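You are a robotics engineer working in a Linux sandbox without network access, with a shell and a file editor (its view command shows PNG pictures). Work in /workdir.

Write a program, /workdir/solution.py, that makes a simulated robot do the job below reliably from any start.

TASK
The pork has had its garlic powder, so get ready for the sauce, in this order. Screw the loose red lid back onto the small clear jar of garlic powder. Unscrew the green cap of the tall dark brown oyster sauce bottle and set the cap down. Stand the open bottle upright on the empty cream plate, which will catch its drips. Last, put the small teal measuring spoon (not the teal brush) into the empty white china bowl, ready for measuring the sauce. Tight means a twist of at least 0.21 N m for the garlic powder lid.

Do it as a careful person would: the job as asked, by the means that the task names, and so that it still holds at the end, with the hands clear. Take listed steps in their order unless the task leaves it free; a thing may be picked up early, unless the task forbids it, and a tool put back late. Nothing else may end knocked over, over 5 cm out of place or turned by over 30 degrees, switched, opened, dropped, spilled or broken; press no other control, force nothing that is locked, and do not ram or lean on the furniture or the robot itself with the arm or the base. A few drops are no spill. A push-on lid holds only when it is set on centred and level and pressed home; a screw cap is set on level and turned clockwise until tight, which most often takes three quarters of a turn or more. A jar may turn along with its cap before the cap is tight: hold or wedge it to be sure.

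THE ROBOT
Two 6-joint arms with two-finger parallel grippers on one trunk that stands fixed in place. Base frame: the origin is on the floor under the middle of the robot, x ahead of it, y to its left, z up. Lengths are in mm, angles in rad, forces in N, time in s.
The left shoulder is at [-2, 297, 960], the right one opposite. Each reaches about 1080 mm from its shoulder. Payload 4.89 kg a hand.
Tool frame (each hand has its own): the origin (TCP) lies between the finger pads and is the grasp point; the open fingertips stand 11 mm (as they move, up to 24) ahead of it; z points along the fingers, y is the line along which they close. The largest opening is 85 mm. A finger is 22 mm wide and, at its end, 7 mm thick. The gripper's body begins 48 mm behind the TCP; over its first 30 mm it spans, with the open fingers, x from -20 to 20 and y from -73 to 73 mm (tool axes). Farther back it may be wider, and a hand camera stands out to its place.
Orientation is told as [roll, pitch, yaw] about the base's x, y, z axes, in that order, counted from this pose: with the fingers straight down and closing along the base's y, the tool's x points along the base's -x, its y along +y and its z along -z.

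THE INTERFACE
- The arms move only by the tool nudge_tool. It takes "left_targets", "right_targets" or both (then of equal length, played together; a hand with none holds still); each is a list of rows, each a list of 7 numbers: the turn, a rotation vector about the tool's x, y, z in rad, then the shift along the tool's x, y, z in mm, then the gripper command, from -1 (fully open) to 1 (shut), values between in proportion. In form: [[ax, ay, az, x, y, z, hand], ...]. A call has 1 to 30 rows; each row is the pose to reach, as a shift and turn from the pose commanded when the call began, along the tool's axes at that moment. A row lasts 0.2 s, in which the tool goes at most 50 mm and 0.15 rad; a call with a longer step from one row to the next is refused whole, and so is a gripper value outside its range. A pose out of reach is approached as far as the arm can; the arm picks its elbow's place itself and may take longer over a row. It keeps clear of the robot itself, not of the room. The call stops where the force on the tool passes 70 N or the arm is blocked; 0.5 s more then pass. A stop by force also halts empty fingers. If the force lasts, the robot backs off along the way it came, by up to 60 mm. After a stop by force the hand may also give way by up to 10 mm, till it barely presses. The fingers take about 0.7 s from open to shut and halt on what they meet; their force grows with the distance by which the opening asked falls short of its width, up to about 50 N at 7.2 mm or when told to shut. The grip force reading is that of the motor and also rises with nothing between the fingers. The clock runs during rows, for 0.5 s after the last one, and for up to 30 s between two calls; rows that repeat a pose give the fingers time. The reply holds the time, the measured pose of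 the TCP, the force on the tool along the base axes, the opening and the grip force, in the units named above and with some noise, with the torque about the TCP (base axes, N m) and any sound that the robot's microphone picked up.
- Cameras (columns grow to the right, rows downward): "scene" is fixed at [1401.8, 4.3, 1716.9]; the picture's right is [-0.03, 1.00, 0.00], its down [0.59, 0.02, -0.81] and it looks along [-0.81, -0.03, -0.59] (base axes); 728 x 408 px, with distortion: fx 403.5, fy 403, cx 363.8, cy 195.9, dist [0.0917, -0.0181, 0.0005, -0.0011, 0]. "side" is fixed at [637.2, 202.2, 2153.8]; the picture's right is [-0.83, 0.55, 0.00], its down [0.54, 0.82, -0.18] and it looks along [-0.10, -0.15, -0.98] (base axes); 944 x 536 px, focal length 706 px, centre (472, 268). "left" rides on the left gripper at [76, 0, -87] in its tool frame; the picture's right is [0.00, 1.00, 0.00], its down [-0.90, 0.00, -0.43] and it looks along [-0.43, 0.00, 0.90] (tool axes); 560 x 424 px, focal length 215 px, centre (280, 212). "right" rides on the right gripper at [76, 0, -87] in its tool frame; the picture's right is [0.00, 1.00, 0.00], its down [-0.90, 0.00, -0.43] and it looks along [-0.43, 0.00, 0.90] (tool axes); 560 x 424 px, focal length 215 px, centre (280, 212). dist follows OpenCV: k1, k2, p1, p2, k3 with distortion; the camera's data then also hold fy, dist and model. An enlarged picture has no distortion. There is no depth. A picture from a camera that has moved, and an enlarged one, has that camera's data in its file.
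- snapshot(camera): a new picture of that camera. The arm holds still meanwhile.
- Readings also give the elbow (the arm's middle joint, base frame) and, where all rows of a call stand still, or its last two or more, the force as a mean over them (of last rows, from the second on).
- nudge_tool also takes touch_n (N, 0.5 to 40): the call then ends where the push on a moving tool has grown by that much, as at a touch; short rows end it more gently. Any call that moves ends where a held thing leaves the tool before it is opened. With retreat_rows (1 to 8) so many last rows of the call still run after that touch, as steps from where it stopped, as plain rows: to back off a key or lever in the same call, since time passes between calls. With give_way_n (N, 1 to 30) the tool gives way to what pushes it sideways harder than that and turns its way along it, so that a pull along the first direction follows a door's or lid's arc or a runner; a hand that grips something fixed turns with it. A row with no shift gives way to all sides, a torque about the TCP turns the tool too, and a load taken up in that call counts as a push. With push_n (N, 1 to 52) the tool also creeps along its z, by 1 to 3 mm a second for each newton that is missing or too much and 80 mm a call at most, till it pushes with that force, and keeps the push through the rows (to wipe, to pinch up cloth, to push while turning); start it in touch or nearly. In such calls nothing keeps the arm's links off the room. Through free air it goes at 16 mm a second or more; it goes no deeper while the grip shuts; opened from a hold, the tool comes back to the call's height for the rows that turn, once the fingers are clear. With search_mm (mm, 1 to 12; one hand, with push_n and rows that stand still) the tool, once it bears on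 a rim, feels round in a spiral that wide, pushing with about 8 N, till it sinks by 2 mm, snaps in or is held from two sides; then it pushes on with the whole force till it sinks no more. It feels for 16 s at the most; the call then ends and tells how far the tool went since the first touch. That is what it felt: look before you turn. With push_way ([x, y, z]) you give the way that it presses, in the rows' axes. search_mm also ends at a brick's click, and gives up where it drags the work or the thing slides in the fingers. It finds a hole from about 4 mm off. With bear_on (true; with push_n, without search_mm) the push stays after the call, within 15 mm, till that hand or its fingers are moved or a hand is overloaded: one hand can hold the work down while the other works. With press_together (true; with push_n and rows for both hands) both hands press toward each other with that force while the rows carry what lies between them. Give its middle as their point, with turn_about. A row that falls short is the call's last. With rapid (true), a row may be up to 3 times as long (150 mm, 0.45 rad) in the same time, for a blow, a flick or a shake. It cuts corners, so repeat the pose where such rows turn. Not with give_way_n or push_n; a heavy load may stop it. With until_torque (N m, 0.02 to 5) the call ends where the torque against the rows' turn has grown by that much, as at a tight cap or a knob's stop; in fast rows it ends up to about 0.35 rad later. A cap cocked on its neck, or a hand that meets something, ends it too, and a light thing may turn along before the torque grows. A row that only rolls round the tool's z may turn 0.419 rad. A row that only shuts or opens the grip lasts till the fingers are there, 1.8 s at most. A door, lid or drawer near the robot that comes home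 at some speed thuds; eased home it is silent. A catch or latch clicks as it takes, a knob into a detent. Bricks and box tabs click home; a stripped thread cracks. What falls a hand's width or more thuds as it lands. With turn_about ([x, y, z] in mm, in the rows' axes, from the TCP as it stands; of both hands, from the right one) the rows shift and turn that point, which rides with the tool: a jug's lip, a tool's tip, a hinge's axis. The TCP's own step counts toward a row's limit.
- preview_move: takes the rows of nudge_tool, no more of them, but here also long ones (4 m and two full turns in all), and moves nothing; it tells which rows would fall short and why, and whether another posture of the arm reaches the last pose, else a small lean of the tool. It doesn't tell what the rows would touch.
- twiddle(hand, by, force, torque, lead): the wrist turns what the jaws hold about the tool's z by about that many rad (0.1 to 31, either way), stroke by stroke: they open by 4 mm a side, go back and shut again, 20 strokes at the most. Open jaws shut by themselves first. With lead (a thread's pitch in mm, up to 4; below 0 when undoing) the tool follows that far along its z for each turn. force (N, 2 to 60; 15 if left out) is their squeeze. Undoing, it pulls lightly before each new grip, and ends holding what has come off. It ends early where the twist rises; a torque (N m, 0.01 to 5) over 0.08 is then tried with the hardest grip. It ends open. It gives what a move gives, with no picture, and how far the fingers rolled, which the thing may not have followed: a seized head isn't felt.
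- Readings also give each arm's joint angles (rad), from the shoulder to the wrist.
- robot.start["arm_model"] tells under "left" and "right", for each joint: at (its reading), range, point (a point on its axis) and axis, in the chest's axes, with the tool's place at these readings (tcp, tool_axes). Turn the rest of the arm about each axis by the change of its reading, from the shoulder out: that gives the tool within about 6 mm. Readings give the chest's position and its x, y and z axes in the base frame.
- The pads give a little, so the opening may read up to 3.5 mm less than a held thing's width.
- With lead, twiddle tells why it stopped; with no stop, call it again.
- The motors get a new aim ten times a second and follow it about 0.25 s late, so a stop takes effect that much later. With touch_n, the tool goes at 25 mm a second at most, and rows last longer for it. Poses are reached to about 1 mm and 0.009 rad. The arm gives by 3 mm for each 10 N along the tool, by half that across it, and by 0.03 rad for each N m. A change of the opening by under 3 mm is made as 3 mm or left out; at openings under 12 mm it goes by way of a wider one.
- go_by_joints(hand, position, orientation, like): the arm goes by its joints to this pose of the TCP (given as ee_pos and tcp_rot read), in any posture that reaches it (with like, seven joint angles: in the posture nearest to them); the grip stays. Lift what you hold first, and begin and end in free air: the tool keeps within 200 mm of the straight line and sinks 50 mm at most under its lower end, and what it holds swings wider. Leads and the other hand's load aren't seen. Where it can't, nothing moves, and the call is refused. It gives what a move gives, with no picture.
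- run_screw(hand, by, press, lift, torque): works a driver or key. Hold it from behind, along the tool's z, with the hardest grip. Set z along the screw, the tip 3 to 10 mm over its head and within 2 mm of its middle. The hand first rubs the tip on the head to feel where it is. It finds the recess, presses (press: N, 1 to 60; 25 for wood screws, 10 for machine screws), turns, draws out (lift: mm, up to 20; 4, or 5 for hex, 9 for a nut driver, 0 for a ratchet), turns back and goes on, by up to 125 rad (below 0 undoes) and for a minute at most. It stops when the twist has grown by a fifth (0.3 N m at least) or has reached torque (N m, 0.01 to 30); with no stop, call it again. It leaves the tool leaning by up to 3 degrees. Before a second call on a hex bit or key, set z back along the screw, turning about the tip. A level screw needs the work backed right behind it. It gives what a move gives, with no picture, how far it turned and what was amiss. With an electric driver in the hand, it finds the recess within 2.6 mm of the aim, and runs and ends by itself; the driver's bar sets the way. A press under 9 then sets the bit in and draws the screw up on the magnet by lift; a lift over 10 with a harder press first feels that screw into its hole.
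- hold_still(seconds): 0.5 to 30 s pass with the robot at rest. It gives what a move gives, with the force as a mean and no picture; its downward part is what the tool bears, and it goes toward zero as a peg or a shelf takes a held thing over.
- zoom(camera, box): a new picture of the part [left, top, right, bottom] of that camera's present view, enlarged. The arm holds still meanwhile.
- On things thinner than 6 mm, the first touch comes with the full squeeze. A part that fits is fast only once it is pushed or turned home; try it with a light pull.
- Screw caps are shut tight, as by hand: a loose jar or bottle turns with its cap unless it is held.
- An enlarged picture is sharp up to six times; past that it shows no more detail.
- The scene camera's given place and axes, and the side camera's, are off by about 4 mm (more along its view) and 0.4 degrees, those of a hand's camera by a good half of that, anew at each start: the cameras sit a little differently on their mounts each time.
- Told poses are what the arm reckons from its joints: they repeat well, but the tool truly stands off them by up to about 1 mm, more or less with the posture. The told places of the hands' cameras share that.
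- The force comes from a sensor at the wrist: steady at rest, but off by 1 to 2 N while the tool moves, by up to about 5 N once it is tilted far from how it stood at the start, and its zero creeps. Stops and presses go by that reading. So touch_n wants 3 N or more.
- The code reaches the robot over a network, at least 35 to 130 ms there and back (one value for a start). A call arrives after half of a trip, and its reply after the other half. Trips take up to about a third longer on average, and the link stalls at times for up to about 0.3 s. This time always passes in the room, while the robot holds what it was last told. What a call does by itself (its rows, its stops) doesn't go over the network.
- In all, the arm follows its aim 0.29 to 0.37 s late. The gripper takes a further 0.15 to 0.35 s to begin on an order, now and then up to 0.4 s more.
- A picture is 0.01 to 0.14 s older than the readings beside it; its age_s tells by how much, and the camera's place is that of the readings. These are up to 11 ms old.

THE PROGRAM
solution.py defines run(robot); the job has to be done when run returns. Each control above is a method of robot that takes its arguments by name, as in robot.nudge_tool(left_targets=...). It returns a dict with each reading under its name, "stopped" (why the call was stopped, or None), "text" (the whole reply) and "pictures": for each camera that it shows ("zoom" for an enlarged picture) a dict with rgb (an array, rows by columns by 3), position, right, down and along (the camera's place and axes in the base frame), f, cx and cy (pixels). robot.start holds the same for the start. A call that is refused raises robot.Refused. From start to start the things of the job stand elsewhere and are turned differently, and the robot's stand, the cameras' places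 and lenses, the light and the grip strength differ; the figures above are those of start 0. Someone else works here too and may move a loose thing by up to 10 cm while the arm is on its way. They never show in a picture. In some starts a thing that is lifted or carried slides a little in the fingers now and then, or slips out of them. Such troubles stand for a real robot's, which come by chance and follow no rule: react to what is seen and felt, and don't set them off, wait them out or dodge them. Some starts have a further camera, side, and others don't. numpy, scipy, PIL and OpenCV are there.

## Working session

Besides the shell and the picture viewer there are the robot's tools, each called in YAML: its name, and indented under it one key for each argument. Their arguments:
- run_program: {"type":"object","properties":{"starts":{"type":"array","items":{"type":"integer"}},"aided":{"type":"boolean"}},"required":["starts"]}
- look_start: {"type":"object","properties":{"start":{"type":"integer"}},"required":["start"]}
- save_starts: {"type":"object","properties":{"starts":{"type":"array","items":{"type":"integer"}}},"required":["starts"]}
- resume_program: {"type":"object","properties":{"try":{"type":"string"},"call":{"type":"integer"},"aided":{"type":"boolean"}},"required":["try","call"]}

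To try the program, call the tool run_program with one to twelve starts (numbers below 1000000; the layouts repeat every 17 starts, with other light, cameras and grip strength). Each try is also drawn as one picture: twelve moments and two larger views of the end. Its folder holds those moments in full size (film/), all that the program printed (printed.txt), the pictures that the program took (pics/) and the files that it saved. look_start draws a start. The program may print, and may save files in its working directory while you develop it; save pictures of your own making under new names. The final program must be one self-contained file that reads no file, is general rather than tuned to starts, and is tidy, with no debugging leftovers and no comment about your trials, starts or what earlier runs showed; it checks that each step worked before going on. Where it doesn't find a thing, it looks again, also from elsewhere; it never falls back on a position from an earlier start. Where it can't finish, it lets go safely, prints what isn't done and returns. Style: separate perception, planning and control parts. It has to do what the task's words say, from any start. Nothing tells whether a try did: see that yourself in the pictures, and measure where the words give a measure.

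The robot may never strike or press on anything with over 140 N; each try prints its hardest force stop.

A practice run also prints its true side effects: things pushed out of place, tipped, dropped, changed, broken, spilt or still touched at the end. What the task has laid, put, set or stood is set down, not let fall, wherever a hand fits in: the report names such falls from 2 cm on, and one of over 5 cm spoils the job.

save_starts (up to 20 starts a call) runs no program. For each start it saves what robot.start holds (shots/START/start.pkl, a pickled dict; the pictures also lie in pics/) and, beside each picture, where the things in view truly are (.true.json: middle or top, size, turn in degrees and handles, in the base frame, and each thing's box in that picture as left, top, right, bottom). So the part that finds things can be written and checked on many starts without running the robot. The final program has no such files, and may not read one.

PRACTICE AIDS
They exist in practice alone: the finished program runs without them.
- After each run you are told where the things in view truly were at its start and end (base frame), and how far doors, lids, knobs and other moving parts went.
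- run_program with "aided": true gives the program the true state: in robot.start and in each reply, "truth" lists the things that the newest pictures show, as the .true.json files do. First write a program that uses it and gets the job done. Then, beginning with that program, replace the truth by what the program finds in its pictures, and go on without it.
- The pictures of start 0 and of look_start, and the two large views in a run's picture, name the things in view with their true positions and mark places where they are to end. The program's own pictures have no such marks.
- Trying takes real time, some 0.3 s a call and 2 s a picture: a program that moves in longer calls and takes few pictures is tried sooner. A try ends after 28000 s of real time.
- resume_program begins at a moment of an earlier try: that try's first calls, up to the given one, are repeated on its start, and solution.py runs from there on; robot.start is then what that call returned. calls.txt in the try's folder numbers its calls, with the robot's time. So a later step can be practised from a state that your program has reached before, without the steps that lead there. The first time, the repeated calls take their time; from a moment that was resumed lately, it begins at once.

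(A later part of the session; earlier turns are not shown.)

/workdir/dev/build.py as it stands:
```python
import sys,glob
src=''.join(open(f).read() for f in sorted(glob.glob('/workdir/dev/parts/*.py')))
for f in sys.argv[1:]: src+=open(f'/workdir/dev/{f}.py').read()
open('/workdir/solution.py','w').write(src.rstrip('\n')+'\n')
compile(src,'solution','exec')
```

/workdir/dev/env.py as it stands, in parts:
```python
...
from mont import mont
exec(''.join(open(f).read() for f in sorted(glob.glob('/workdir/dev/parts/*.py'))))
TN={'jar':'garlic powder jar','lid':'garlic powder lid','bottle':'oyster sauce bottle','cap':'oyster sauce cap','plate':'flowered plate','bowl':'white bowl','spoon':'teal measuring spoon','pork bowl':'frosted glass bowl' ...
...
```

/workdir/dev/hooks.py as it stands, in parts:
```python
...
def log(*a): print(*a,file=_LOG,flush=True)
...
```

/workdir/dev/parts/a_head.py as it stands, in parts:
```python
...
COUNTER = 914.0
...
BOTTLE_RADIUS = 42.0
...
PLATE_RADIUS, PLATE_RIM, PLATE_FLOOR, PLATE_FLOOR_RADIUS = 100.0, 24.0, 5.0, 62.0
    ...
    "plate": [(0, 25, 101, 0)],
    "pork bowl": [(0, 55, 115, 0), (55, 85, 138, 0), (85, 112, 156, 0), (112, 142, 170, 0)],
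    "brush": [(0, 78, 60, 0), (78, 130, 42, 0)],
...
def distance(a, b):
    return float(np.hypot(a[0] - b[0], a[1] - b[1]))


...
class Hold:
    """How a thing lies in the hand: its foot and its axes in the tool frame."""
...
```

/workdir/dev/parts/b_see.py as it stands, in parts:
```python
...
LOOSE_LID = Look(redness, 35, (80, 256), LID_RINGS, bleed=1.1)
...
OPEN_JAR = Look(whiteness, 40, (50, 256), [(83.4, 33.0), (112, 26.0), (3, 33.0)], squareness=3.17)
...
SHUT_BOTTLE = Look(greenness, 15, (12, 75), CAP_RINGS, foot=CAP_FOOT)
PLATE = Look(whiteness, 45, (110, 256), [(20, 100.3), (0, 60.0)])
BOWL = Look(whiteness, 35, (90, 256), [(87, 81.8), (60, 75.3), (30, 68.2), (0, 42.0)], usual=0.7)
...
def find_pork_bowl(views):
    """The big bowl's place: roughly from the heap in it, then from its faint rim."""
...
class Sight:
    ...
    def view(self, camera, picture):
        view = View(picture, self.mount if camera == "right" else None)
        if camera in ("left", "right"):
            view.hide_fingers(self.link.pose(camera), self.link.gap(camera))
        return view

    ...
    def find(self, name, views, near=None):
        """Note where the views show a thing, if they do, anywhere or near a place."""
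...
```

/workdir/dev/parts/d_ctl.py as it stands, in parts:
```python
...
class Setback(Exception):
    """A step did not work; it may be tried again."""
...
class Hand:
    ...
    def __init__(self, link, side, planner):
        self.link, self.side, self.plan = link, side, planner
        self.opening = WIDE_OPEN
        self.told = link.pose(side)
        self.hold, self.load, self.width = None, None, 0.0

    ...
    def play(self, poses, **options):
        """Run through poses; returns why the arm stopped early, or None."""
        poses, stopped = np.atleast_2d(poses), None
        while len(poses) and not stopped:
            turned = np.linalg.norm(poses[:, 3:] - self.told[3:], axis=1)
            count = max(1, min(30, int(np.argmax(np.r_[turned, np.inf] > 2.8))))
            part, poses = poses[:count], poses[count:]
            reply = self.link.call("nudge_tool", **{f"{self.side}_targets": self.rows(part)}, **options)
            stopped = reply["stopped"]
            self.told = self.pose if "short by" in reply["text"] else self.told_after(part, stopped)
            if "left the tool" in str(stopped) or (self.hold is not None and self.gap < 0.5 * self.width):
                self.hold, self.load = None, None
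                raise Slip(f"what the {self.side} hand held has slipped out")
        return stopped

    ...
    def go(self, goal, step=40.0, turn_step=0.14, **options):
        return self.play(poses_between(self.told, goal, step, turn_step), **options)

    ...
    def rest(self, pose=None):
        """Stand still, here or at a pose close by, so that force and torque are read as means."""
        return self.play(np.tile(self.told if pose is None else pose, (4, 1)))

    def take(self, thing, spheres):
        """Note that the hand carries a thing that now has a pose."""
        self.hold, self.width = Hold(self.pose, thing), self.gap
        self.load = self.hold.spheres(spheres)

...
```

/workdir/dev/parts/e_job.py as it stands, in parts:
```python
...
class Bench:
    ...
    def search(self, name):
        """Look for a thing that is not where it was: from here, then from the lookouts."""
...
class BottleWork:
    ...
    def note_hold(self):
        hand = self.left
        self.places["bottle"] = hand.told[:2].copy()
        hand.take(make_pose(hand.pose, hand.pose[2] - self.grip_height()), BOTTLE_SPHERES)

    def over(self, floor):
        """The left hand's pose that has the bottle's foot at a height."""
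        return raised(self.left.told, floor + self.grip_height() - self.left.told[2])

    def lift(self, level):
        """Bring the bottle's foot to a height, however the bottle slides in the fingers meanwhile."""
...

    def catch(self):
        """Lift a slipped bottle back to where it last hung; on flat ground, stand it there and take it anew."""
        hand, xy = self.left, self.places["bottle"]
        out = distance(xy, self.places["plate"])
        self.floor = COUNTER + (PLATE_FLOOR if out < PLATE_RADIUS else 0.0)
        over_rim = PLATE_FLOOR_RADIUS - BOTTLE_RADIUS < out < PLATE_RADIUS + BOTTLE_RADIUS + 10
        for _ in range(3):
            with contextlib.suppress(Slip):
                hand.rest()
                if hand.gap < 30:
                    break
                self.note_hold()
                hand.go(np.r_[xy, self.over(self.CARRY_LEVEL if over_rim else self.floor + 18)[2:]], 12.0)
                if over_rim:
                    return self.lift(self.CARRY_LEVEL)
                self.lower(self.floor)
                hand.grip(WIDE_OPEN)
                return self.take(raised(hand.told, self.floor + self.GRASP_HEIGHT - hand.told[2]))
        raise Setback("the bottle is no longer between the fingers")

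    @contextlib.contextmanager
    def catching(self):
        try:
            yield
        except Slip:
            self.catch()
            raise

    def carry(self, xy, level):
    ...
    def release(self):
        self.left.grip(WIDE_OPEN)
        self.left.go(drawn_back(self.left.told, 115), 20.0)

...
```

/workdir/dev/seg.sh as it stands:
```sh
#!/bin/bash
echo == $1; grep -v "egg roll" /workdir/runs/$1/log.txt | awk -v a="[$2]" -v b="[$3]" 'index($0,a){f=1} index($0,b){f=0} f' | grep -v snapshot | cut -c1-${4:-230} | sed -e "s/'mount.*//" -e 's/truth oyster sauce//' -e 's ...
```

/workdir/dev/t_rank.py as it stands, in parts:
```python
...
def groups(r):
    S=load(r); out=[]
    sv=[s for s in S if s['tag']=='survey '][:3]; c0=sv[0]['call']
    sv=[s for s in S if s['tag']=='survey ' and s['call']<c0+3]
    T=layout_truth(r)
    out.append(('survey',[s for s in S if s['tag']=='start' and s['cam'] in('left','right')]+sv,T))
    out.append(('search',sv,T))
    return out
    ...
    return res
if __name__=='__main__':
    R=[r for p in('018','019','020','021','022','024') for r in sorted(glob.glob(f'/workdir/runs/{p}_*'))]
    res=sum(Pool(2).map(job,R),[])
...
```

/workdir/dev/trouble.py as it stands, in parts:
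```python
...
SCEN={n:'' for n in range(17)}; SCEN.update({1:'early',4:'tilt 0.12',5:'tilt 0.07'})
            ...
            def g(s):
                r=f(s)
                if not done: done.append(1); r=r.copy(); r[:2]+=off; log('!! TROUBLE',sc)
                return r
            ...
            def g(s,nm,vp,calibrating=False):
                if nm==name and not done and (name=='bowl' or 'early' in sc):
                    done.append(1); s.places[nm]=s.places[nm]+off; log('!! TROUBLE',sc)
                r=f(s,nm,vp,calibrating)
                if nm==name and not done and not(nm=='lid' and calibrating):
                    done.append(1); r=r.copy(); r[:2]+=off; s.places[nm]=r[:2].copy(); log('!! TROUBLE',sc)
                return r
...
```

```bash
cd /workdir/dev; cat > ed.py <<'EOF'
def sub(f,a,b):
    s=open(f).read(); assert s.count(a)==1,(f,a,s.count(a)); open(f,'w').write(s.replace(a,b))
def between(f,a,b,new):
    s=open(f).read(); i=s.index(a); j=s.index(b,i); open(f,'w').write(s[:i]+new+s[j:])
A,B,C,D,E=('/workdir/dev/parts/'+n+'.py' for n in('a_head','b_see','c_plan','d_ctl','e_job'))
EOF
python3 - <<'EOF'
from ed import *
between(E,"    def catch(self):","    @contextlib.contextmanager",'''    def catch(self):
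        """After a slip, leave the bottle standing; by the plate's rim, where it would topple, lift it again."""
        hand, xy = self.left, self.places["bottle"]
        near, far = sorted(distance(place, self.places["plate"]) for place in (xy, hand.told))
        if far < PLATE_FLOOR_RADIUS - BOTTLE_RADIUS or near > PLATE_RADIUS + BOTTLE_RADIUS + 20:
            self.floor = COUNTER + (PLATE_FLOOR if far < PLATE_RADIUS else 0.0)
            hand.go(np.r_[(xy + hand.told[:2]) / 2, hand.told[2:]], 8.0)
            return self.release()
        for _ in range(3):
            with contextlib.suppress(Slip):
                hand.rest()
                if hand.gap < 30:
                    break
                self.note_hold()
                hand.go(np.r_[xy, self.over(self.CARRY_LEVEL)[2:]], 12.0)
                return self.lift(self.CARRY_LEVEL)
        raise Setback("the bottle is no longer between the fingers")

''')
sub(D,'''(self.hold is not None and self.gap < 0.5 * self.width):''','''(self.hold is not None and self.gap < self.empty_gap):''')
sub(D,"self.hold, self.load, self.width = None, None, 0.0","self.hold, self.load, self.empty_gap = None, None, 0.0")
sub(D,"self.hold, self.width = Hold(self.pose, thing), self.gap","self.hold, self.empty_gap = Hold(self.pose, thing), max(1.5, self.gap / 2 - 6)")
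s=open('trouble.py').read()
import re
s=re.sub(r"SCEN=\{.*\n","SCEN={n:'' for n in range(17)}; SCEN.update({4:'tilt 0.12',5:'tilt 0.07',3:'bottle 215 slip',6:'bottle 175 slip',7:'bottle 135 slip',9:'bottle 15 slip',10:'bottle 260 slip'})\n",s,count=1)
open('trouble.py','w').write(s)
EOF
grep -n "\.width\|occupied\|candidates" parts/*.py; cat > t_find.py <<'EOF'
from t_rank import *
class S_(Sight):
    def __init__(s): s.places={}; s.looks={"lid": LOOSE_LID, "bottle": SHUT_BOTTLE, "plate": PLATE, "bowl": BOWL, "jar": OPEN_JAR}
def job(r):
    out=[]
    for kind,ss,T in groups(r):
        V=[view(s) for s in ss]; s=S_(); t=time.process_time(); s.places['pork bowl']=find_pork_bowl(V); e={}
        for k in s.looks:
            if not s.find(k,V): e[k]='none'
            elif TN[k] in T and distance(s.places[k],T[TN[k]]['centre'])>9: e[k]=round(distance(s.places[k],T[TN[k]]['centre']))
        if e or time.process_time()-t>8: out.append((r[-12:],kind,e,round(time.process_time()-t,1)))
    return out
if __name__=='__main__':
    R=[r for p in('018','019','020','021','022','024') for r in sorted(glob.glob(f'/workdir/runs/{p}_*'))]
    for x in sum(Pool(2).map(job,R),[]): print(x)
EOF
time python3 t_find.py
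```

```text
('/018_start38', 'survey', {}, 8.3)
('/018_start39', 'survey', {}, 8.2)
('019_start103', 'search', {'bottle': 'none'}, 4.3)
('/021_start71', 'survey', {}, 8.8)
('/022_start87', 'survey', {}, 8.2)
('/022_start97', 'survey', {}, 8.3)
real	6m34.571s
user	11m56.074s
sys	0m0.943s
```

```bash
cd /workdir; python3 dev/build.py hooks dev_run trouble
```

```text
(no output)
```

run_program:
  starts: [85,87,120,122,123,124,125,126,127,128,129,130]
  aided: true

```text
start 85: the program ran to its end; ended at 267 s after 154 calls; force stops 0; side effects: none; picture: runs/025_start85/film.png
truly, at the start (base frame, mm): garlic powder jar middle [485.0, -65.0, 970.0], turned 105.0 degrees; oyster sauce bottle middle [469.0, 41.0, 1061.0], turned -1.0 degrees; flowered plate middle [750.0, 230.0, 926.0], turned 90.0 degrees; teal measuring spoon middle [854.0, -282.0, 917.0], turned 1.0 degrees; white bowl middle [825.0, 10.0, 957.0], turned 90.0 degrees; oyster sauce cap middle [469.0, 41.0, 1204.0], turned -1.0 degrees
truly, at the end (base frame, mm): garlic powder jar middle [486.0, -63.0, 970.0], turned 108.0 degrees; oyster sauce bottle middle [750.0, 230.0, 1066.0], turned -1.0 degrees; flowered plate middle [750.0, 230.0, 926.0], turned 90.0 degrees; teal measuring spoon middle [827.0, 11.0, 950.0], turned 39.0 degrees; white bowl middle [825.0, 10.0, 957.0], turned 90.0 degrees; garlic powder lid middle [486.0, -63.0, 1021.0], turned -28.0 degrees; frosted glass bowl middle [624.0, -330.0, 992.0], turned 90.0 degrees; oyster sauce cap middle [662.0, -8.0, 921.0], turned -107.0 degrees; cutting board middle [566.0, -322.0, 922.0], turned 99.0 degrees
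scenario [] (np.float64(0.0), 0)
calls 154 t 267.4

start 87: the program ran to its end; ended at 327 s after 201 calls; force stops 0; side effects: none; picture: runs/025_start87/film.png
truly, at the start (base frame, mm): garlic powder jar middle [517.0, -116.0, 970.0], turned -84.0 degrees; oyster sauce bottle middle [544.0, -17.0, 1061.0], turned 101.0 degrees; flowered plate middle [750.0, 130.0, 926.0], turned 90.0 degrees; teal measuring spoon middle [857.0, -357.0, 917.0], turned -96.0 degrees; white bowl middle [825.0, -90.0, 957.0], turned 90.0 degrees; oyster sauce cap middle [544.0, -17.0, 1204.0], turned 101.0 degrees
truly, at the end (base frame, mm): garlic powder jar middle [518.0, -116.0, 970.0], turned -83.0 degrees; oyster sauce bottle middle [747.0, 134.0, 1066.0], turned 99.0 degrees; flowered plate middle [750.0, 130.0, 926.0], turned 90.0 degrees; teal measuring spoon middle [828.0, -85.0, 952.0], turned -102.0 degrees; white bowl middle [825.0, -90.0, 957.0], turned 90.0 degrees; garlic powder lid middle [518.0, -116.0, 1021.0], turned -98.0 degrees; oyster sauce cap middle [661.0, -109.0, 921.0], turned 11.0 degrees; frosted glass bowl middle [624.0, -430.0, 992.0], turned 90.0 degrees
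scenario [] (np.float64(0.0), 2)
!! [143] what the left hand held has slipped out
calls 201 t 326.5

start 120: the program ran to its end; ended at 269 s after 154 calls; force stops 0; side effects: none; picture: runs/025_start120/film.png
truly, at the start (base frame, mm): garlic powder jar middle [435.0, -115.0, 970.0], turned 105.0 degrees; oyster sauce bottle middle [432.0, 15.0, 1061.0], turned 94.0 degrees; flowered plate middle [700.0, 180.0, 926.0], turned 90.0 degrees; teal measuring spoon middle [788.0, -177.0, 917.0], turned 3.0 degrees; white bowl middle [775.0, -40.0, 957.0], turned 90.0 degrees; oyster sauce cap middle [432.0, 15.0, 1204.0], turned 94.0 degrees; frosted glass bowl middle [574.0, -380.0, 992.0], turned 90.0 degrees
truly, at the end (base frame, mm): garlic powder jar middle [435.0, -115.0, 970.0], turned 107.0 degrees; oyster sauce bottle middle [699.0, 182.0, 1066.0], turned 96.0 degrees; flowered plate middle [700.0, 180.0, 926.0], turned 90.0 degrees; teal measuring spoon middle [777.0, -42.0, 949.0], turned 13.0 degrees; white bowl middle [775.0, -40.0, 957.0], turned 90.0 degrees; garlic powder lid middle [435.0, -115.0, 1021.0], turned -53.0 degrees; oyster sauce cap middle [609.0, -63.0, 921.0], turned -23.0 degrees; frosted glass bowl middle [574.0, -380.0, 992.0], turned 90.0 degrees
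truly, parts that move: kitchen scale tare button slides from 0 (shut) to 2 (open) mm: -0 at the start, -0 to -0 on the way, -0 at the end
scenario [] (np.float64(0.0), 1)
!! [92] what the left hand held has slipped out
calls 154 t 268.9

start 122: the program ran to its end; ended at 249 s after 150 calls; force stops 0; side effects: none; picture: runs/025_start122/film.png
truly, at the start (base frame, mm): garlic powder jar middle [496.0, -72.0, 970.0], turned -167.0 degrees; oyster sauce bottle middle [541.0, 46.0, 1061.0], turned 25.0 degrees; flowered plate middle [750.0, 180.0, 926.0], turned 90.0 degrees; teal measuring spoon middle [875.0, -309.0, 917.0], turned -115.0 degrees; white bowl middle [825.0, -40.0, 957.0], turned 90.0 degrees; oyster sauce cap middle [541.0, 46.0, 1204.0], turned 25.0 degrees
truly, at the end (base frame, mm): garlic powder jar middle [496.0, -72.0, 970.0], turned -165.0 degrees; oyster sauce bottle middle [745.0, 182.0, 1066.0], turned 27.0 degrees; flowered plate middle [750.0, 180.0, 926.0], turned 90.0 degrees; teal measuring spoon middle [826.0, -39.0, 947.0], turned -116.0 degrees; white bowl middle [825.0, -41.0, 957.0], turned 90.0 degrees; garlic powder lid middle [496.0, -72.0, 1021.0], turned -49.0 degrees; oyster sauce cap middle [664.0, -59.0, 921.0], turned -90.0 degrees; frosted glass bowl middle [624.0, -380.0, 992.0], turned 90.0 degrees
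truly, parts that move: kitchen scale tare button slides from 0 (shut) to 2 (open) mm: -0 at the start, -0 to -0 on the way, -0 at the end
scenario ['bottle', '215', 'slip'] (np.float64(0.0), 3)
!! [94] artificial
calls 150 t 249.0

start 123: the program ran to its end; ended at 257 s after 151 calls; force stops 0; side effects: none; picture: runs/025_start123/film.png
truly, at the start (base frame, mm): garlic powder jar middle [441.0, -76.0, 970.0], turned 75.0 degrees; oyster sauce bottle middle [467.0, 47.0, 1061.0], turned 155.0 degrees; flowered plate middle [700.0, 180.0, 926.0], turned 90.0 degrees; teal measuring spoon middle [816.0, -381.0, 917.0], turned -84.0 degrees; white bowl middle [775.0, -40.0, 957.0], turned 90.0 degrees; oyster sauce cap middle [467.0, 47.0, 1204.0], turned 155.0 degrees
truly, at the end (base frame, mm): garlic powder jar middle [442.0, -76.0, 970.0], turned 78.0 degrees; oyster sauce bottle middle [703.0, 179.0, 1066.0], turned 155.0 degrees; flowered plate middle [700.0, 180.0, 926.0], turned 90.0 degrees; teal measuring spoon middle [776.0, -40.0, 948.0], turned -109.0 degrees; white bowl middle [775.0, -40.0, 957.0], turned 90.0 degrees; garlic powder lid middle [442.0, -76.0, 1021.0], turned -35.0 degrees; oyster sauce cap middle [615.0, -58.0, 921.0], turned 38.0 degrees; frosted glass bowl middle [574.0, -380.0, 992.0], turned 90.0 degrees
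scenario ['tilt', '0.12'] (np.float64(0.0), 4)
!! [33] the lid does not bear on the jar's neck
calls 151 t 256.9

start 124: the program ran to its end; ended at 255 s after 143 calls; force stops 0; side effects: none; picture: runs/025_start124/film.png
truly, at the start (base frame, mm): garlic powder jar middle [487.0, -66.0, 970.0], turned 12.0 degrees; oyster sauce bottle middle [490.0, 51.0, 1061.0], turned -148.0 degrees; flowered plate middle [700.0, 180.0, 926.0], turned 90.0 degrees; teal measuring spoon middle [785.0, -318.0, 917.0], turned 142.0 degrees; white bowl middle [775.0, -40.0, 957.0], turned 90.0 degrees; oyster sauce cap middle [490.0, 51.0, 1204.0], turned -148.0 degrees
truly, at the end (base frame, mm): garlic powder jar middle [487.0, -65.0, 970.0], turned 14.0 degrees; oyster sauce bottle middle [692.0, 182.0, 1066.0], turned -144.0 degrees; flowered plate middle [700.0, 180.0, 926.0], turned 90.0 degrees; teal measuring spoon middle [781.0, -47.0, 954.0], turned 132.0 degrees; white bowl middle [775.0, -40.0, 957.0], turned 90.0 degrees; garlic powder lid middle [487.0, -65.0, 1021.0], turned -72.0 degrees; oyster sauce cap middle [614.0, -63.0, 921.0], turned 118.0 degrees; frosted glass bowl middle [574.0, -380.0, 992.0], turned 90.0 degrees
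scenario ['tilt', '0.07'] (np.float64(0.0), 5)
calls 143 t 254.7

start 125: the program ran to its end; ended at 288 s after 176 calls; force stops 0; side effects: none; picture: runs/025_start125/film.png
truly, at the start (base frame, mm): garlic powder jar middle [456.0, 60.0, 970.0], turned -146.0 degrees; oyster sauce bottle middle [570.0, 90.0, 1061.0], turned 90.0 degrees; flowered plate middle [750.0, 230.0, 926.0], turned 90.0 degrees; teal measuring spoon middle [809.0, -294.0, 917.0], turned -93.0 degrees; white bowl middle [825.0, 10.0, 957.0], turned 90.0 degrees; oyster sauce cap middle [570.0, 90.0, 1204.0], turned 90.0 degrees
truly, at the end (base frame, mm): garlic powder jar middle [457.0, 60.0, 970.0], turned -143.0 degrees; oyster sauce bottle middle [741.0, 223.0, 1066.0], turned 88.0 degrees; flowered plate middle [750.0, 230.0, 926.0], turned 90.0 degrees; teal measuring spoon middle [805.0, 9.0, 952.0], turned -3.0 degrees; white bowl middle [822.0, 10.0, 957.0], turned 90.0 degrees; garlic powder lid middle [457.0, 60.0, 1021.0], turned -97.0 degrees; frosted glass bowl middle [624.0, -330.0, 992.0], turned 90.0 degrees; oyster sauce cap middle [660.0, -13.0, 921.0], turned -25.0 degrees; cutting board middle [566.0, -322.0, 922.0], turned 98.0 degrees
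truly, parts that move: kitchen scale tare button slides from 0 (shut) to 2 (open) mm: -0 at the start, -0 to -0 on the way, -0 at the end
scenario ['bottle', '175', 'slip'] (np.float64(0.0), 6)
!! [103] artificial
!! [143] the fingers missed the spoon
calls 176 t 287.8

start 126: the program ran to its end; ended at 292 s after 199 calls; force stops 0; side effects: flower plate was pushed out of place; picture: runs/025_start126/film.png
truly, at the start (base frame, mm): garlic powder jar middle [494.0, -41.0, 970.0], turned -134.0 degrees; oyster sauce bottle middle [618.0, 68.0, 1061.0], turned 139.0 degrees; flowered plate middle [800.0, 180.0, 926.0], turned 90.0 degrees; teal measuring spoon middle [925.0, -284.0, 917.0], turned 96.0 degrees; white bowl middle [875.0, -40.0, 957.0], turned 90.0 degrees; oyster sauce cap middle [618.0, 68.0, 1204.0], turned 139.0 degrees
truly, at the end (base frame, mm): garlic powder jar middle [495.0, -40.0, 970.0], turned -131.0 degrees; oyster sauce bottle middle [882.0, 235.0, 1076.0], turned 158.0 degrees; flowered plate middle [895.0, 230.0, 936.0], turned 68.0 degrees; teal measuring spoon middle [882.0, -45.0, 952.0], turned 139.0 degrees; white bowl middle [875.0, -40.0, 957.0], turned 90.0 degrees; garlic powder lid middle [495.0, -40.0, 1021.0], turned -91.0 degrees; frosted glass bowl middle [674.0, -380.0, 992.0], turned 90.0 degrees; oyster sauce cap middle [715.0, -54.0, 921.0], turned 27.0 degrees
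truly, parts that move: kitchen scale tare button slides from 0 (shut) to 2 (open) mm: -0 at the start, -0 to -0 on the way, -0 at the end
scenario ['bottle', '135', 'slip'] (np.float64(0.0), 7)
!! [104] artificial
!! [106] what the left hand held has slipped out
!! [123] the plate is no longer where it was
!! [124] the right hand did not get to its pose: None
!! [138] what the left hand held has slipped out
!! [139] the bottle is no longer between the fingers
calls 199 t 291.5

start 127: the program ran to its end; ended at 250 s after 141 calls; force stops 0; side effects: none; picture: runs/025_start127/film.png
truly, at the start (base frame, mm): garlic powder jar middle [540.0, -65.0, 970.0], turned 131.0 degrees; oyster sauce bottle middle [496.0, 53.0, 1061.0], turned 82.0 degrees; flowered plate middle [750.0, 180.0, 926.0], turned 90.0 degrees; teal measuring spoon middle [809.0, -389.0, 917.0], turned -105.0 degrees; white bowl middle [825.0, -40.0, 957.0], turned 90.0 degrees; oyster sauce cap middle [496.0, 53.0, 1204.0], turned 82.0 degrees
truly, at the end (base frame, mm): garlic powder jar middle [541.0, -65.0, 970.0], turned 132.0 degrees; oyster sauce bottle middle [759.0, 176.0, 1066.0], turned 82.0 degrees; flowered plate middle [750.0, 180.0, 926.0], turned 90.0 degrees; teal measuring spoon middle [808.0, -41.0, 952.0], turned -8.0 degrees; white bowl middle [825.0, -40.0, 957.0], turned 90.0 degrees; garlic powder lid middle [541.0, -65.0, 1021.0], turned -156.0 degrees; oyster sauce cap middle [658.0, -60.0, 921.0], turned -104.0 degrees; frosted glass bowl middle [624.0, -380.0, 992.0], turned 90.0 degrees
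truly, parts that move: kitchen scale tare button slides from 0 (shut) to 2 (open) mm: -0 at the start, -0 to -0 on the way, -0 at the end
scenario [] (np.float64(0.0), 8)
calls 141 t 249.6

start 128: the program ran to its end; ended at 267 s after 156 calls; force stops 0; side effects: none; picture: runs/025_start128/film.png
truly, at the start (base frame, mm): garlic powder jar middle [505.0, -6.0, 970.0], turned -9.0 degrees; oyster sauce bottle middle [545.0, 97.0, 1061.0], turned -12.0 degrees; flowered plate middle [750.0, 230.0, 926.0], turned 90.0 degrees; teal measuring spoon middle [813.0, -224.0, 917.0], turned -84.0 degrees; white bowl middle [825.0, 10.0, 957.0], turned 90.0 degrees; oyster sauce cap middle [545.0, 97.0, 1204.0], turned -12.0 degrees
truly, at the end (base frame, mm): garlic powder jar middle [507.0, -5.0, 970.0], turned -6.0 degrees; oyster sauce bottle middle [747.0, 225.0, 1066.0], turned -4.0 degrees; flowered plate middle [749.0, 230.0, 926.0], turned 90.0 degrees; teal measuring spoon middle [813.0, 16.0, 954.0], turned -25.0 degrees; white bowl middle [825.0, 10.0, 957.0], turned 90.0 degrees; garlic powder lid middle [507.0, -5.0, 1021.0], turned -70.0 degrees; frosted glass bowl middle [624.0, -330.0, 992.0], turned 90.0 degrees; oyster sauce cap middle [663.0, -10.0, 921.0], turned -127.0 degrees; cutting board middle [566.0, -322.0, 922.0], turned 98.0 degrees
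truly, parts that move: kitchen scale tare button slides from 0 (shut) to 2 (open) mm: -0 at the start, -0 to -0 on the way, -0 at the end
scenario ['bottle', '15', 'slip'] (np.float64(0.0), 9)
!! [115] artificial
calls 156 t 266.8

start 129: the program ran to its end; ended at 270 s after 172 calls; force stops 0; side effects: none; picture: runs/025_start129/film.png
truly, at the start (base frame, mm): garlic powder jar middle [468.0, -55.0, 970.0], turned 140.0 degrees; oyster sauce bottle middle [571.0, 51.0, 1061.0], turned -90.0 degrees; flowered plate middle [750.0, 180.0, 926.0], turned 90.0 degrees; teal measuring spoon middle [837.0, -384.0, 917.0], turned -115.0 degrees; white bowl middle [825.0, -40.0, 957.0], turned 90.0 degrees; oyster sauce cap middle [571.0, 51.0, 1204.0], turned -90.0 degrees
truly, at the end (base frame, mm): garlic powder jar middle [468.0, -54.0, 970.0], turned 141.0 degrees; oyster sauce bottle middle [747.0, 179.0, 1066.0], turned -89.0 degrees; flowered plate middle [750.0, 180.0, 926.0], turned 90.0 degrees; teal measuring spoon middle [808.0, -37.0, 952.0], turned -6.0 degrees; white bowl middle [825.0, -40.0, 957.0], turned 90.0 degrees; garlic powder lid middle [468.0, -54.0, 1021.0], turned -77.0 degrees; oyster sauce cap middle [660.0, -55.0, 921.0], turned 156.0 degrees; frosted glass bowl middle [624.0, -380.0, 992.0], turned 90.0 degrees
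truly, parts that move: kitchen scale tare button slides from 0 (shut) to 2 (open) mm: -0 at the start, -0 to -0 on the way, -0 at the end
scenario ['bottle', '260', 'slip'] (np.float64(0.0), 10)
!! [116] artificial
calls 172 t 269.8

start 130: the program ran to its end; ended at 251 s after 140 calls; force stops 0; side effects: none; picture: runs/025_start130/film.png
truly, at the start (base frame, mm): garlic powder jar middle [464.0, -44.0, 970.0], turned 7.0 degrees; oyster sauce bottle middle [573.0, 66.0, 1061.0], turned -131.0 degrees; flowered plate middle [750.0, 180.0, 926.0], turned 90.0 degrees; teal measuring spoon middle [855.0, -370.0, 917.0], turned 27.0 degrees; white bowl middle [825.0, -40.0, 957.0], turned 90.0 degrees; oyster sauce cap middle [573.0, 66.0, 1204.0], turned -131.0 degrees
truly, at the end (base frame, mm): garlic powder jar middle [465.0, -43.0, 970.0], turned 8.0 degrees; oyster sauce bottle middle [743.0, 182.0, 1066.0], turned -131.0 degrees; flowered plate middle [750.0, 180.0, 926.0], turned 90.0 degrees; teal measuring spoon middle [825.0, -38.0, 950.0], turned 38.0 degrees; white bowl middle [824.0, -41.0, 957.0], turned 89.0 degrees; garlic powder lid middle [465.0, -43.0, 1021.0], turned -76.0 degrees; oyster sauce cap middle [660.0, -60.0, 921.0], turned 114.0 degrees; frosted glass bowl middle [624.0, -380.0, 992.0], turned 90.0 degrees
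scenario [] (np.float64(0.0), 11)
calls 140 t 251.0
```

```bash
cd /workdir; dev/seg.sh 025_start126 98 146 215 | sed 's/truth flowered//' | grep -v "T\[.*\] g8[45]"; dev/seg.sh 025_start125 133 146 215 | grep -v watch
```

```text
== 025_start126
  [99] zoom right measure plate
## measure ('plate', ([800.27, 180.64, 914.  ,   0.  ,   0.  ,   0.  ]), 'sup', 0.91, 'truth', ([800., 180., 926.]), 
      bottle [604.0, 22.0, 1062.0] -> [605.0, 22.0, 1102.0] {'yaw': 139.0, 'tilt': 3}
  [100] t167.7 l n4 p[604.2 21.8 1144.2] r[-0.003 -1.121 -0.253] F[-3.9 -1.3 -15.1] T[0.05 -0.33 0.31] g67.7/55.8   
      bottle [605.0, 22.0, 1102.0] -> [632.0, 45.0, 1101.0] {'yaw': 139.0, 'tilt': 4}
  [101] t168.8 l n2 p[630.8 45.4 1143.5] r[-0.001 -1.121 -0.253] F[-4.0 -1.3 -15.2] T[0.07 -0.32 0.31] g67.7/56.0   
      bottle [632.0, 45.0, 1101.0] -> [659.0, 68.0, 1102.0] {'yaw': 139.0, 'tilt': 4}
  [102] t169.9 l n2 p[657.6 68.2 1143.9] r[-0.001 -1.121 -0.253] F[-4.1 -1.1 -15.3] T[0.03 -0.35 0.28] g67.7/55.6   
      bottle [659.0, 68.0, 1102.0] -> [686.0, 91.0, 1102.0] {'yaw': 139.0, 'tilt': 4}
  [103] t171.0 l n2 p[685.0 91.3 1143.9] r[-0.001 -1.121 -0.253] F[-4.8 -1.4 -15.6] T[0.03 -0.45 0.34] g67.7/55.1   
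!! TROUBLE ['bottle', '135', 'slip'] 145.47068020106198 110.00222780000327
      bottle [686.0, 91.0, 1102.0] -> [701.0, 117.0, 1065.0] {'yaw': 150.0, 'tilt': 4}
      plate [800.0, 180.0, 926.0] -> [803.0, 187.0, 948.0] {'yaw': 91.0, 'tilt': 25}
  [104] t173.0 l n3 p[710.7 113.6 1149.0] r[0.004 -1.128 -0.26] F[-6.0 -3.2 -3.3] T[0.1 -0.4 0.39] g51.1/59.4  row 3 : the held thing left the tool 
!! SETBACK artificial
  [105] t174.5 l n4 p[710.6 113.3 1148.9] r[0.007 -1.127 -0.263] F[-5.8 -2.9 -2.0] T[0.1 -0.48 0.33] g51.1/59.9   
      bottle [701.0, 117.0, 1065.0] -> [639.0, 101.0, 1063.0] {'yaw': 154.0, 'tilt': 4}
      plate [803.0, 187.0, 948.0] -> [812.0, 193.0, 926.0] {'yaw': 89.0, 'tilt': 0}
  [106] t177.2 l n5 p[682.8 91.1 1203.5] r[-0.012 -1.138 -0.249] F[-4.4 -1.3 -7.9] T[-0.1 -0.56 0.25] g40.3/43.1  row 5 : the held thing left the tool 
!! SETBACK what the left hand held has slipped out
  [107] t178.7 l n4 p[682.4 91.4 1203.7] r[-0.019 -1.141 -0.243] F[-5.0 -1.1 -10.1] T[-0.19 -0.64 0.24] g41.0/41.1   
      bottle [639.0, 101.0, 1063.0] -> [649.0, 100.0, 1076.0] {'yaw': 154.0, 'tilt': 2}
  [108] t179.8 l n2 p[687.0 89.8 1217.9] r[-0.007 -1.166 -0.257] F[-4.9 -0.2 -17.1] T[-0.22 -1.39 0.19] g41.0/40.5   
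      bottle [649.0, 100.0, 1076.0] -> [656.0, 102.0, 1074.0] {'yaw': 153.0, 'tilt': 3}
  [111] zoom right measure plate
## measure ('plate', None, 'sup', 0.0, 'truth', ([812., 193., 926.]), 
## search ('plate', ([815.04, 196.43]), ([812., 193., 926.]))
      bottle [657.0, 101.0, 1072.0] -> [659.0, 111.0, 1072.0] {'yaw': 152.0, 'tilt': 5}
  [115] t184.4 r n2 p[628.7 84.2 1304.0] r[0.019 -0.379 0.604] F[-42.0 -26.9 9.3] T[0.36 0.53 2.19] g86.0/0.8   
      bottle [659.0, 111.0, 1072.0] -> [660.0, 115.0, 1071.0] {'yaw': 153.0, 'tilt': 6}
  [116] t185.3 r n1 p[633.9 87.6 1302.7] r[0.023 -0.383 0.614] F[-48.5 -28.9 12.2] T[0.55 0.47 2.52] g86.0/3.5   
  [117] zoom right measure plate
## measure ('plate', ([811.59, 193.27, 914.  ,   0.  ,   0.  ,   0.  ]), 'sup', 0.49, 'truth', ([812., 193., 926.]), 
      bottle [660.0, 115.0, 1071.0] -> [682.0, 122.0, 1072.0] {'yaw': 152.0, 'tilt': 2}
  [118] t186.6 l n2 p[718.8 114.5 1212.0] r[-0.106 -1.117 -0.203] F[19.3 9.7 -29.3] T[-1.27 -0.12 -1.13] g40.3/40.9   
      bottle [682.0, 122.0, 1072.0] -> [692.0, 144.0, 1078.0] {'yaw': 154.0, 'tilt': 4}
      plate [812.0, 193.0, 926.0] -> [815.0, 195.0, 926.0] {'yaw': 87.0, 'tilt': 0}
  [119] t187.7 l n2 p[734.0 131.2 1220.0] r[-0.012 -1.16 -0.251] F[-6.9 -0.1 -19.2] T[-0.34 -1.6 0.26] g40.3/40.7   
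      bottle [692.0, 144.0, 1078.0] -> [711.0, 164.0, 1077.0] {'yaw': 154.0, 'tilt': 6}
      plate [815.0, 195.0, 926.0] -> [832.0, 202.0, 926.0] {'yaw': 83.0, 'tilt': 0}
  [120] t189.2 l n2 p[758.4 153.2 1220.6] r[-0.003 -1.138 -0.255] F[-4.4 -1.3 -14.6] T[-0.05 -1.09 0.32] g38.5/42.9   
      bottle [711.0, 164.0, 1077.0] -> [732.0, 184.0, 1077.0] {'yaw': 154.0, 'tilt': 7}
      plate [832.0, 202.0, 926.0] -> [854.0, 210.0, 927.0] {'yaw': 78.0, 'tilt': 1}
  [121] t190.3 l n2 p[781.6 173.7 1221.1] r[-0.018 -1.129 -0.243] F[-5.9 -2.4 -14.1] T[-0.13 -0.86 0.47] g38.5/42.2   
      bottle [732.0, 184.0, 1077.0] -> [753.0, 205.0, 1077.0] {'yaw': 154.0, 'tilt': 8}
      plate [854.0, 210.0, 927.0] -> [873.0, 224.0, 931.0] {'yaw': 75.0, 'tilt': 4}
  [122] t191.4 l n2 p[806.0 194.6 1220.3] r[-0.021 -1.124 -0.237] F[-7.4 -1.8 -16.3] T[-0.22 -0.73 0.41] g38.5/42.8   
  [123] zoom right measure plate
## measure ('plate', None, 'sup', 0.07, 'truth', ([873., 224., 931.]), 
!! SETBACK the plate is no longer where it was
!! SETBACK the right hand did not get to its pose: None
  [126] zoom right measure plate
## measure ('plate', None, 'sup', 0.09, 'truth', ([873., 224., 931.]), 
## search ('plate', ([876.76, 227.86]), ([873., 224., 931.]))
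  [132] zoom right measure plate
## measure ('plate', None, 'sup', 0.38, 'truth', ([873., 224., 931.]), 
## search ('plate', ([876.76, 227.78]), ([873., 224., 931.]))
      bottle [753.0, 205.0, 1078.0] -> [763.0, 214.0, 1079.0] {'yaw': 155.0, 'tilt': 12}
      plate [873.0, 224.0, 931.0] -> [872.0, 227.0, 931.0] {'yaw': 72.0, 'tilt': 4}
  [136] t200.0 l n2 p[827.1 206.3 1221.3] r[-0.015 -1.126 -0.243] F[-7.3 -1.4 -15.9] T[-0.15 -0.71 0.34] g38.2/42.9   
      bottle [763.0, 214.0, 1079.0] -> [789.0, 224.0, 1078.0] {'yaw': 155.0, 'tilt': 11}
      plate [872.0, 227.0, 931.0] -> [898.0, 233.0, 936.0] {'yaw': 71.0, 'tilt': 11}
  [137] t201.1 l n2 p[849.3 217.7 1221.9] r[0.002 -1.134 -0.26] F[-5.8 -1.5 -13.1] T[0.02 -1.0 0.37] g37.1/43.3   
      bottle [789.0, 224.0, 1078.0] -> [759.0, 220.0, 1062.0] {'yaw': 157.0, 'tilt': 2}
      plate [898.0, 233.0, 936.0] -> [897.0, 230.0, 936.0] {'yaw': 69.0, 'tilt': 11}
  [138] t202.0 l n2 p[864.8 226.9 1221.8] r[-0.017 -1.131 -0.243] F[-4.4 -1.2 -0.1] T[0.04 -0.3 0.31] g0.0/37.4  row 2 : the held thing left the tool 
!! SETBACK what the left hand held has slipped out
      bottle [759.0, 220.0, 1062.0] -> [756.0, 216.0, 1061.0] {'yaw': 157.0, 'tilt': 0}
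  [139] t203.5 l n4 p[865.1 226.9 1221.6] r[-0.019 -1.131 -0.241] F[-3.7 -2.0 -0.6] T[0.1 -0.33 0.39] g0.0/37.6   
!! SETBACK the bottle is no longer between the fingers
  [140] t204.8 l n1 p[865.0 226.9 1221.6] r[-0.019 -1.131 -0.241] F[-3.8 -2.1 -0.4] T[0.1 -0.3 0.4] g18.0/0.0   
  [141] t207.1 l n8 p[769.2 252.6 1268.0] r[-0.019 -1.133 -0.241] F[-4.5 -1.4 -0.7] T[0.06 -0.4 0.33] g18.0/0.1   
== 025_start125
## locate (([ 810.1 , -293.56,  914.  ,    0.  ,    0.  ,    4.63]), ([ 809., -294.,  917.]), ([ 891., -476.]))
## spoon_grasp (([ 814.33, -265.28,  934.74,   -0.59,    0.13,   -1.81]), (-0.15), 10.716616587347179)
  [137] t222.7 r n1 p[805.1 -300.0 1110.0] r[0.005 -0.25 -0.011] F[0.0 0.6 -0.4] T[-0.06 -0.04 -0.01] g28.8/0.1   
  [138] t227.2 r n18 p[823.5 -222.9 996.8] r[0.014 -0.602 -1.801] F[1.1 0.7 -1.5] T[-0.25 0.25 -0.04] g28.8/0.1   
  [139] zoom right spoon_grasp 
  [140] t228.4 r n2 p[817.4 -247.9 959.7] r[0.01 -0.602 -1.801] F[0.9 1.1 -1.2] T[-0.26 0.2 -0.01] g28.8/0.1   
     truth teal measuring spoon [809.0, -294.0, 917.0] -> [813.0, -296.0, 917.0] {'yaw': -95.0, 'tilt': 5}
  [141] t230.2 r n14 p[816.2 -253.2 952.5] r[0.011 -0.601 -1.801] F[1.2 1.1 -1.8] T[-0.34 0.27 -0.04] g28.8/0.2 {'touch_n': 4.0} row 6 : touch 
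  [142] t231.1 r n1 p[816.2 -253.0 952.7] r[0.012 -0.601 -1.801] F[1.3 1.1 -1.6] T[-0.32 0.28 -0.04] g28.8/0.0   
     truth teal measuring spoon [813.0, -296.0, 917.0] -> [813.0, -292.0, 917.0] {'yaw': -97.0, 'tilt': 5}
  [143] t232.7 r n1 p[816.2 -253.0 953.0] r[0.013 -0.602 -1.801] F[1.8 0.9 0.4] T[-0.34 0.33 -0.09] g0.0/41.8   
!! SETBACK the fingers missed the spoon
  [144] t234.2 r n1 p[816.4 -253.1 951.9] r[0.013 -0.602 -1.801] F[0.8 0.7 -1.7] T[-0.27 0.23 -0.02] g18.0/0.1   
  [145] t235.7 r n4 p[822.7 -225.5 993.3] r[0.012 -0.6 -1.801] F[0.9 1.3 -1.6] T[-0.34 0.24 -0.04] g18.0/0.0   
```

```bash
cd /workdir; cat > dev/t_force.py <<'EOF'
import sys,re,glob,numpy as np
for f in sorted(sum([glob.glob(f'/workdir/runs/{r}_*/log.txt') for r in sys.argv[1:]],[])):
    L=[x for x in open(f).read().split('\n') if ' r n' in x or ' l n' in x]
    for l in L:
        p=np.array(re.search(r'p\[(.*?)\]',l).group(1).split(),float); F=np.array(re.search(r'F\[(.*?)\]',l).group(1).split(),float); g=float(re.search(r'g([\d.]+)/',l).group(1))
        if ' r n' in l and not (60<g<66 and 1015<p[2]<1055) and (np.linalg.norm(F[:2])>8 or abs(F[2])>12) and not (38<g<43 and 1210<p[2]<1230): print(f.split('/')[3],l[:150])
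        if ' l n' in l and (np.linalg.norm(F[:2])>11 or F[2]>12 or F[2]<-24): print(f.split('/')[3],l[:150])
EOF
python3 dev/t_force.py 018 019 020 021 022 024 025
```

```text
025_start126   [109] t180.8 r n1 p[613.8 71.1 1304.5] r[0.011 -0.239 0.567] F[-21.6 -12.4 5.9] T[0.2 0.11 0.95] g85.7/0.1   
025_start126   [110] t181.8 r n1 p[617.9 72.2 1303.0] r[0.016 -0.243 0.578] F[-28.5 -14.3 9.9] T[0.37 0.16 1.27] g85.7/0.0   
025_start126   [115] t184.4 r n2 p[628.7 84.2 1304.0] r[0.019 -0.379 0.604] F[-42.0 -26.9 9.3] T[0.36 0.53 2.19] g86.0/0.8   
025_start126   [116] t185.3 r n1 p[633.9 87.6 1302.7] r[0.023 -0.383 0.614] F[-48.5 -28.9 12.2] T[0.55 0.47 2.52] g86.0/3.5   
025_start126   [118] t186.6 l n2 p[718.8 114.5 1212.0] r[-0.106 -1.117 -0.203] F[19.3 9.7 -29.3] T[-1.27 -0.12 -1.13] g40.3/40.9   
```

```bash
cd /workdir && ls dev dev/parts runs | head -100 && wc -l dev/parts/*.py && cat dev/build.py
```

```text
dev:
build.py
collect.py
data.py
dev_run.py
e1.py
e2.py
e3.py
e4.py
e5.py
e6.py
ed.py
env.py
exp1.py
hooks.py
jumps.py
kin.py
layouts.py
lib0.py
mont.py
p.sh
parts
seg.sh
sol_017.py
sol_018.py
summ.py
t_band.py
t_boff.py
t_c85.py
t_cal.py
t_coarse.py
t_cup.py
t_find.py
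t_force.py
t_h2.py
t_held.py
t_held2.py
t_held3.py
t_held4.py
t_lidroom.py
t_pl.py
t_pl2.py
t_rand.py
t_rank.py
t_red.py
t_shot.py
t_show.py
t_slides.py
t_sp.py
t_sp2.py
t_spe.py
t_spg.py
t_tune.py
trouble.py
tuned.pkl
x_tight.py

dev/parts:
a_head.py
b_see.py
c_plan.py
d_ctl.py
e_job.py

runs:
002_start0
003_start0
004_start0
005_start0
006_start0
007_start0
008_start0
009_start0
010_start6
010_start7
011_start6
011_start7
012_start17
012_start18
012_start19
012_start20
012_start21
012_start22
012_start23
012_start24
012_start25
013_start17
014_start17
015_start17
016_start17
016_start18
016_start19
016_start20
017_start18
017_start23
017_start24
017_start25
017_start26
017_start29
018_start27
  179 dev/parts/a_head.py
  487 dev/parts/b_see.py
  253 dev/parts/c_plan.py
  147 dev/parts/d_ctl.py
  664 dev/parts/e_job.py
 1730 total
import sys,glob
src=''.join(open(f).read() for f in sorted(glob.glob('/workdir/dev/parts/*.py')))
for f in sys.argv[1:]: src+=open(f'/workdir/dev/{f}.py').read()
open('/workdir/solution.py','w').write(src.rstrip('\n')+'\n')
compile(src,'solution','exec')
```

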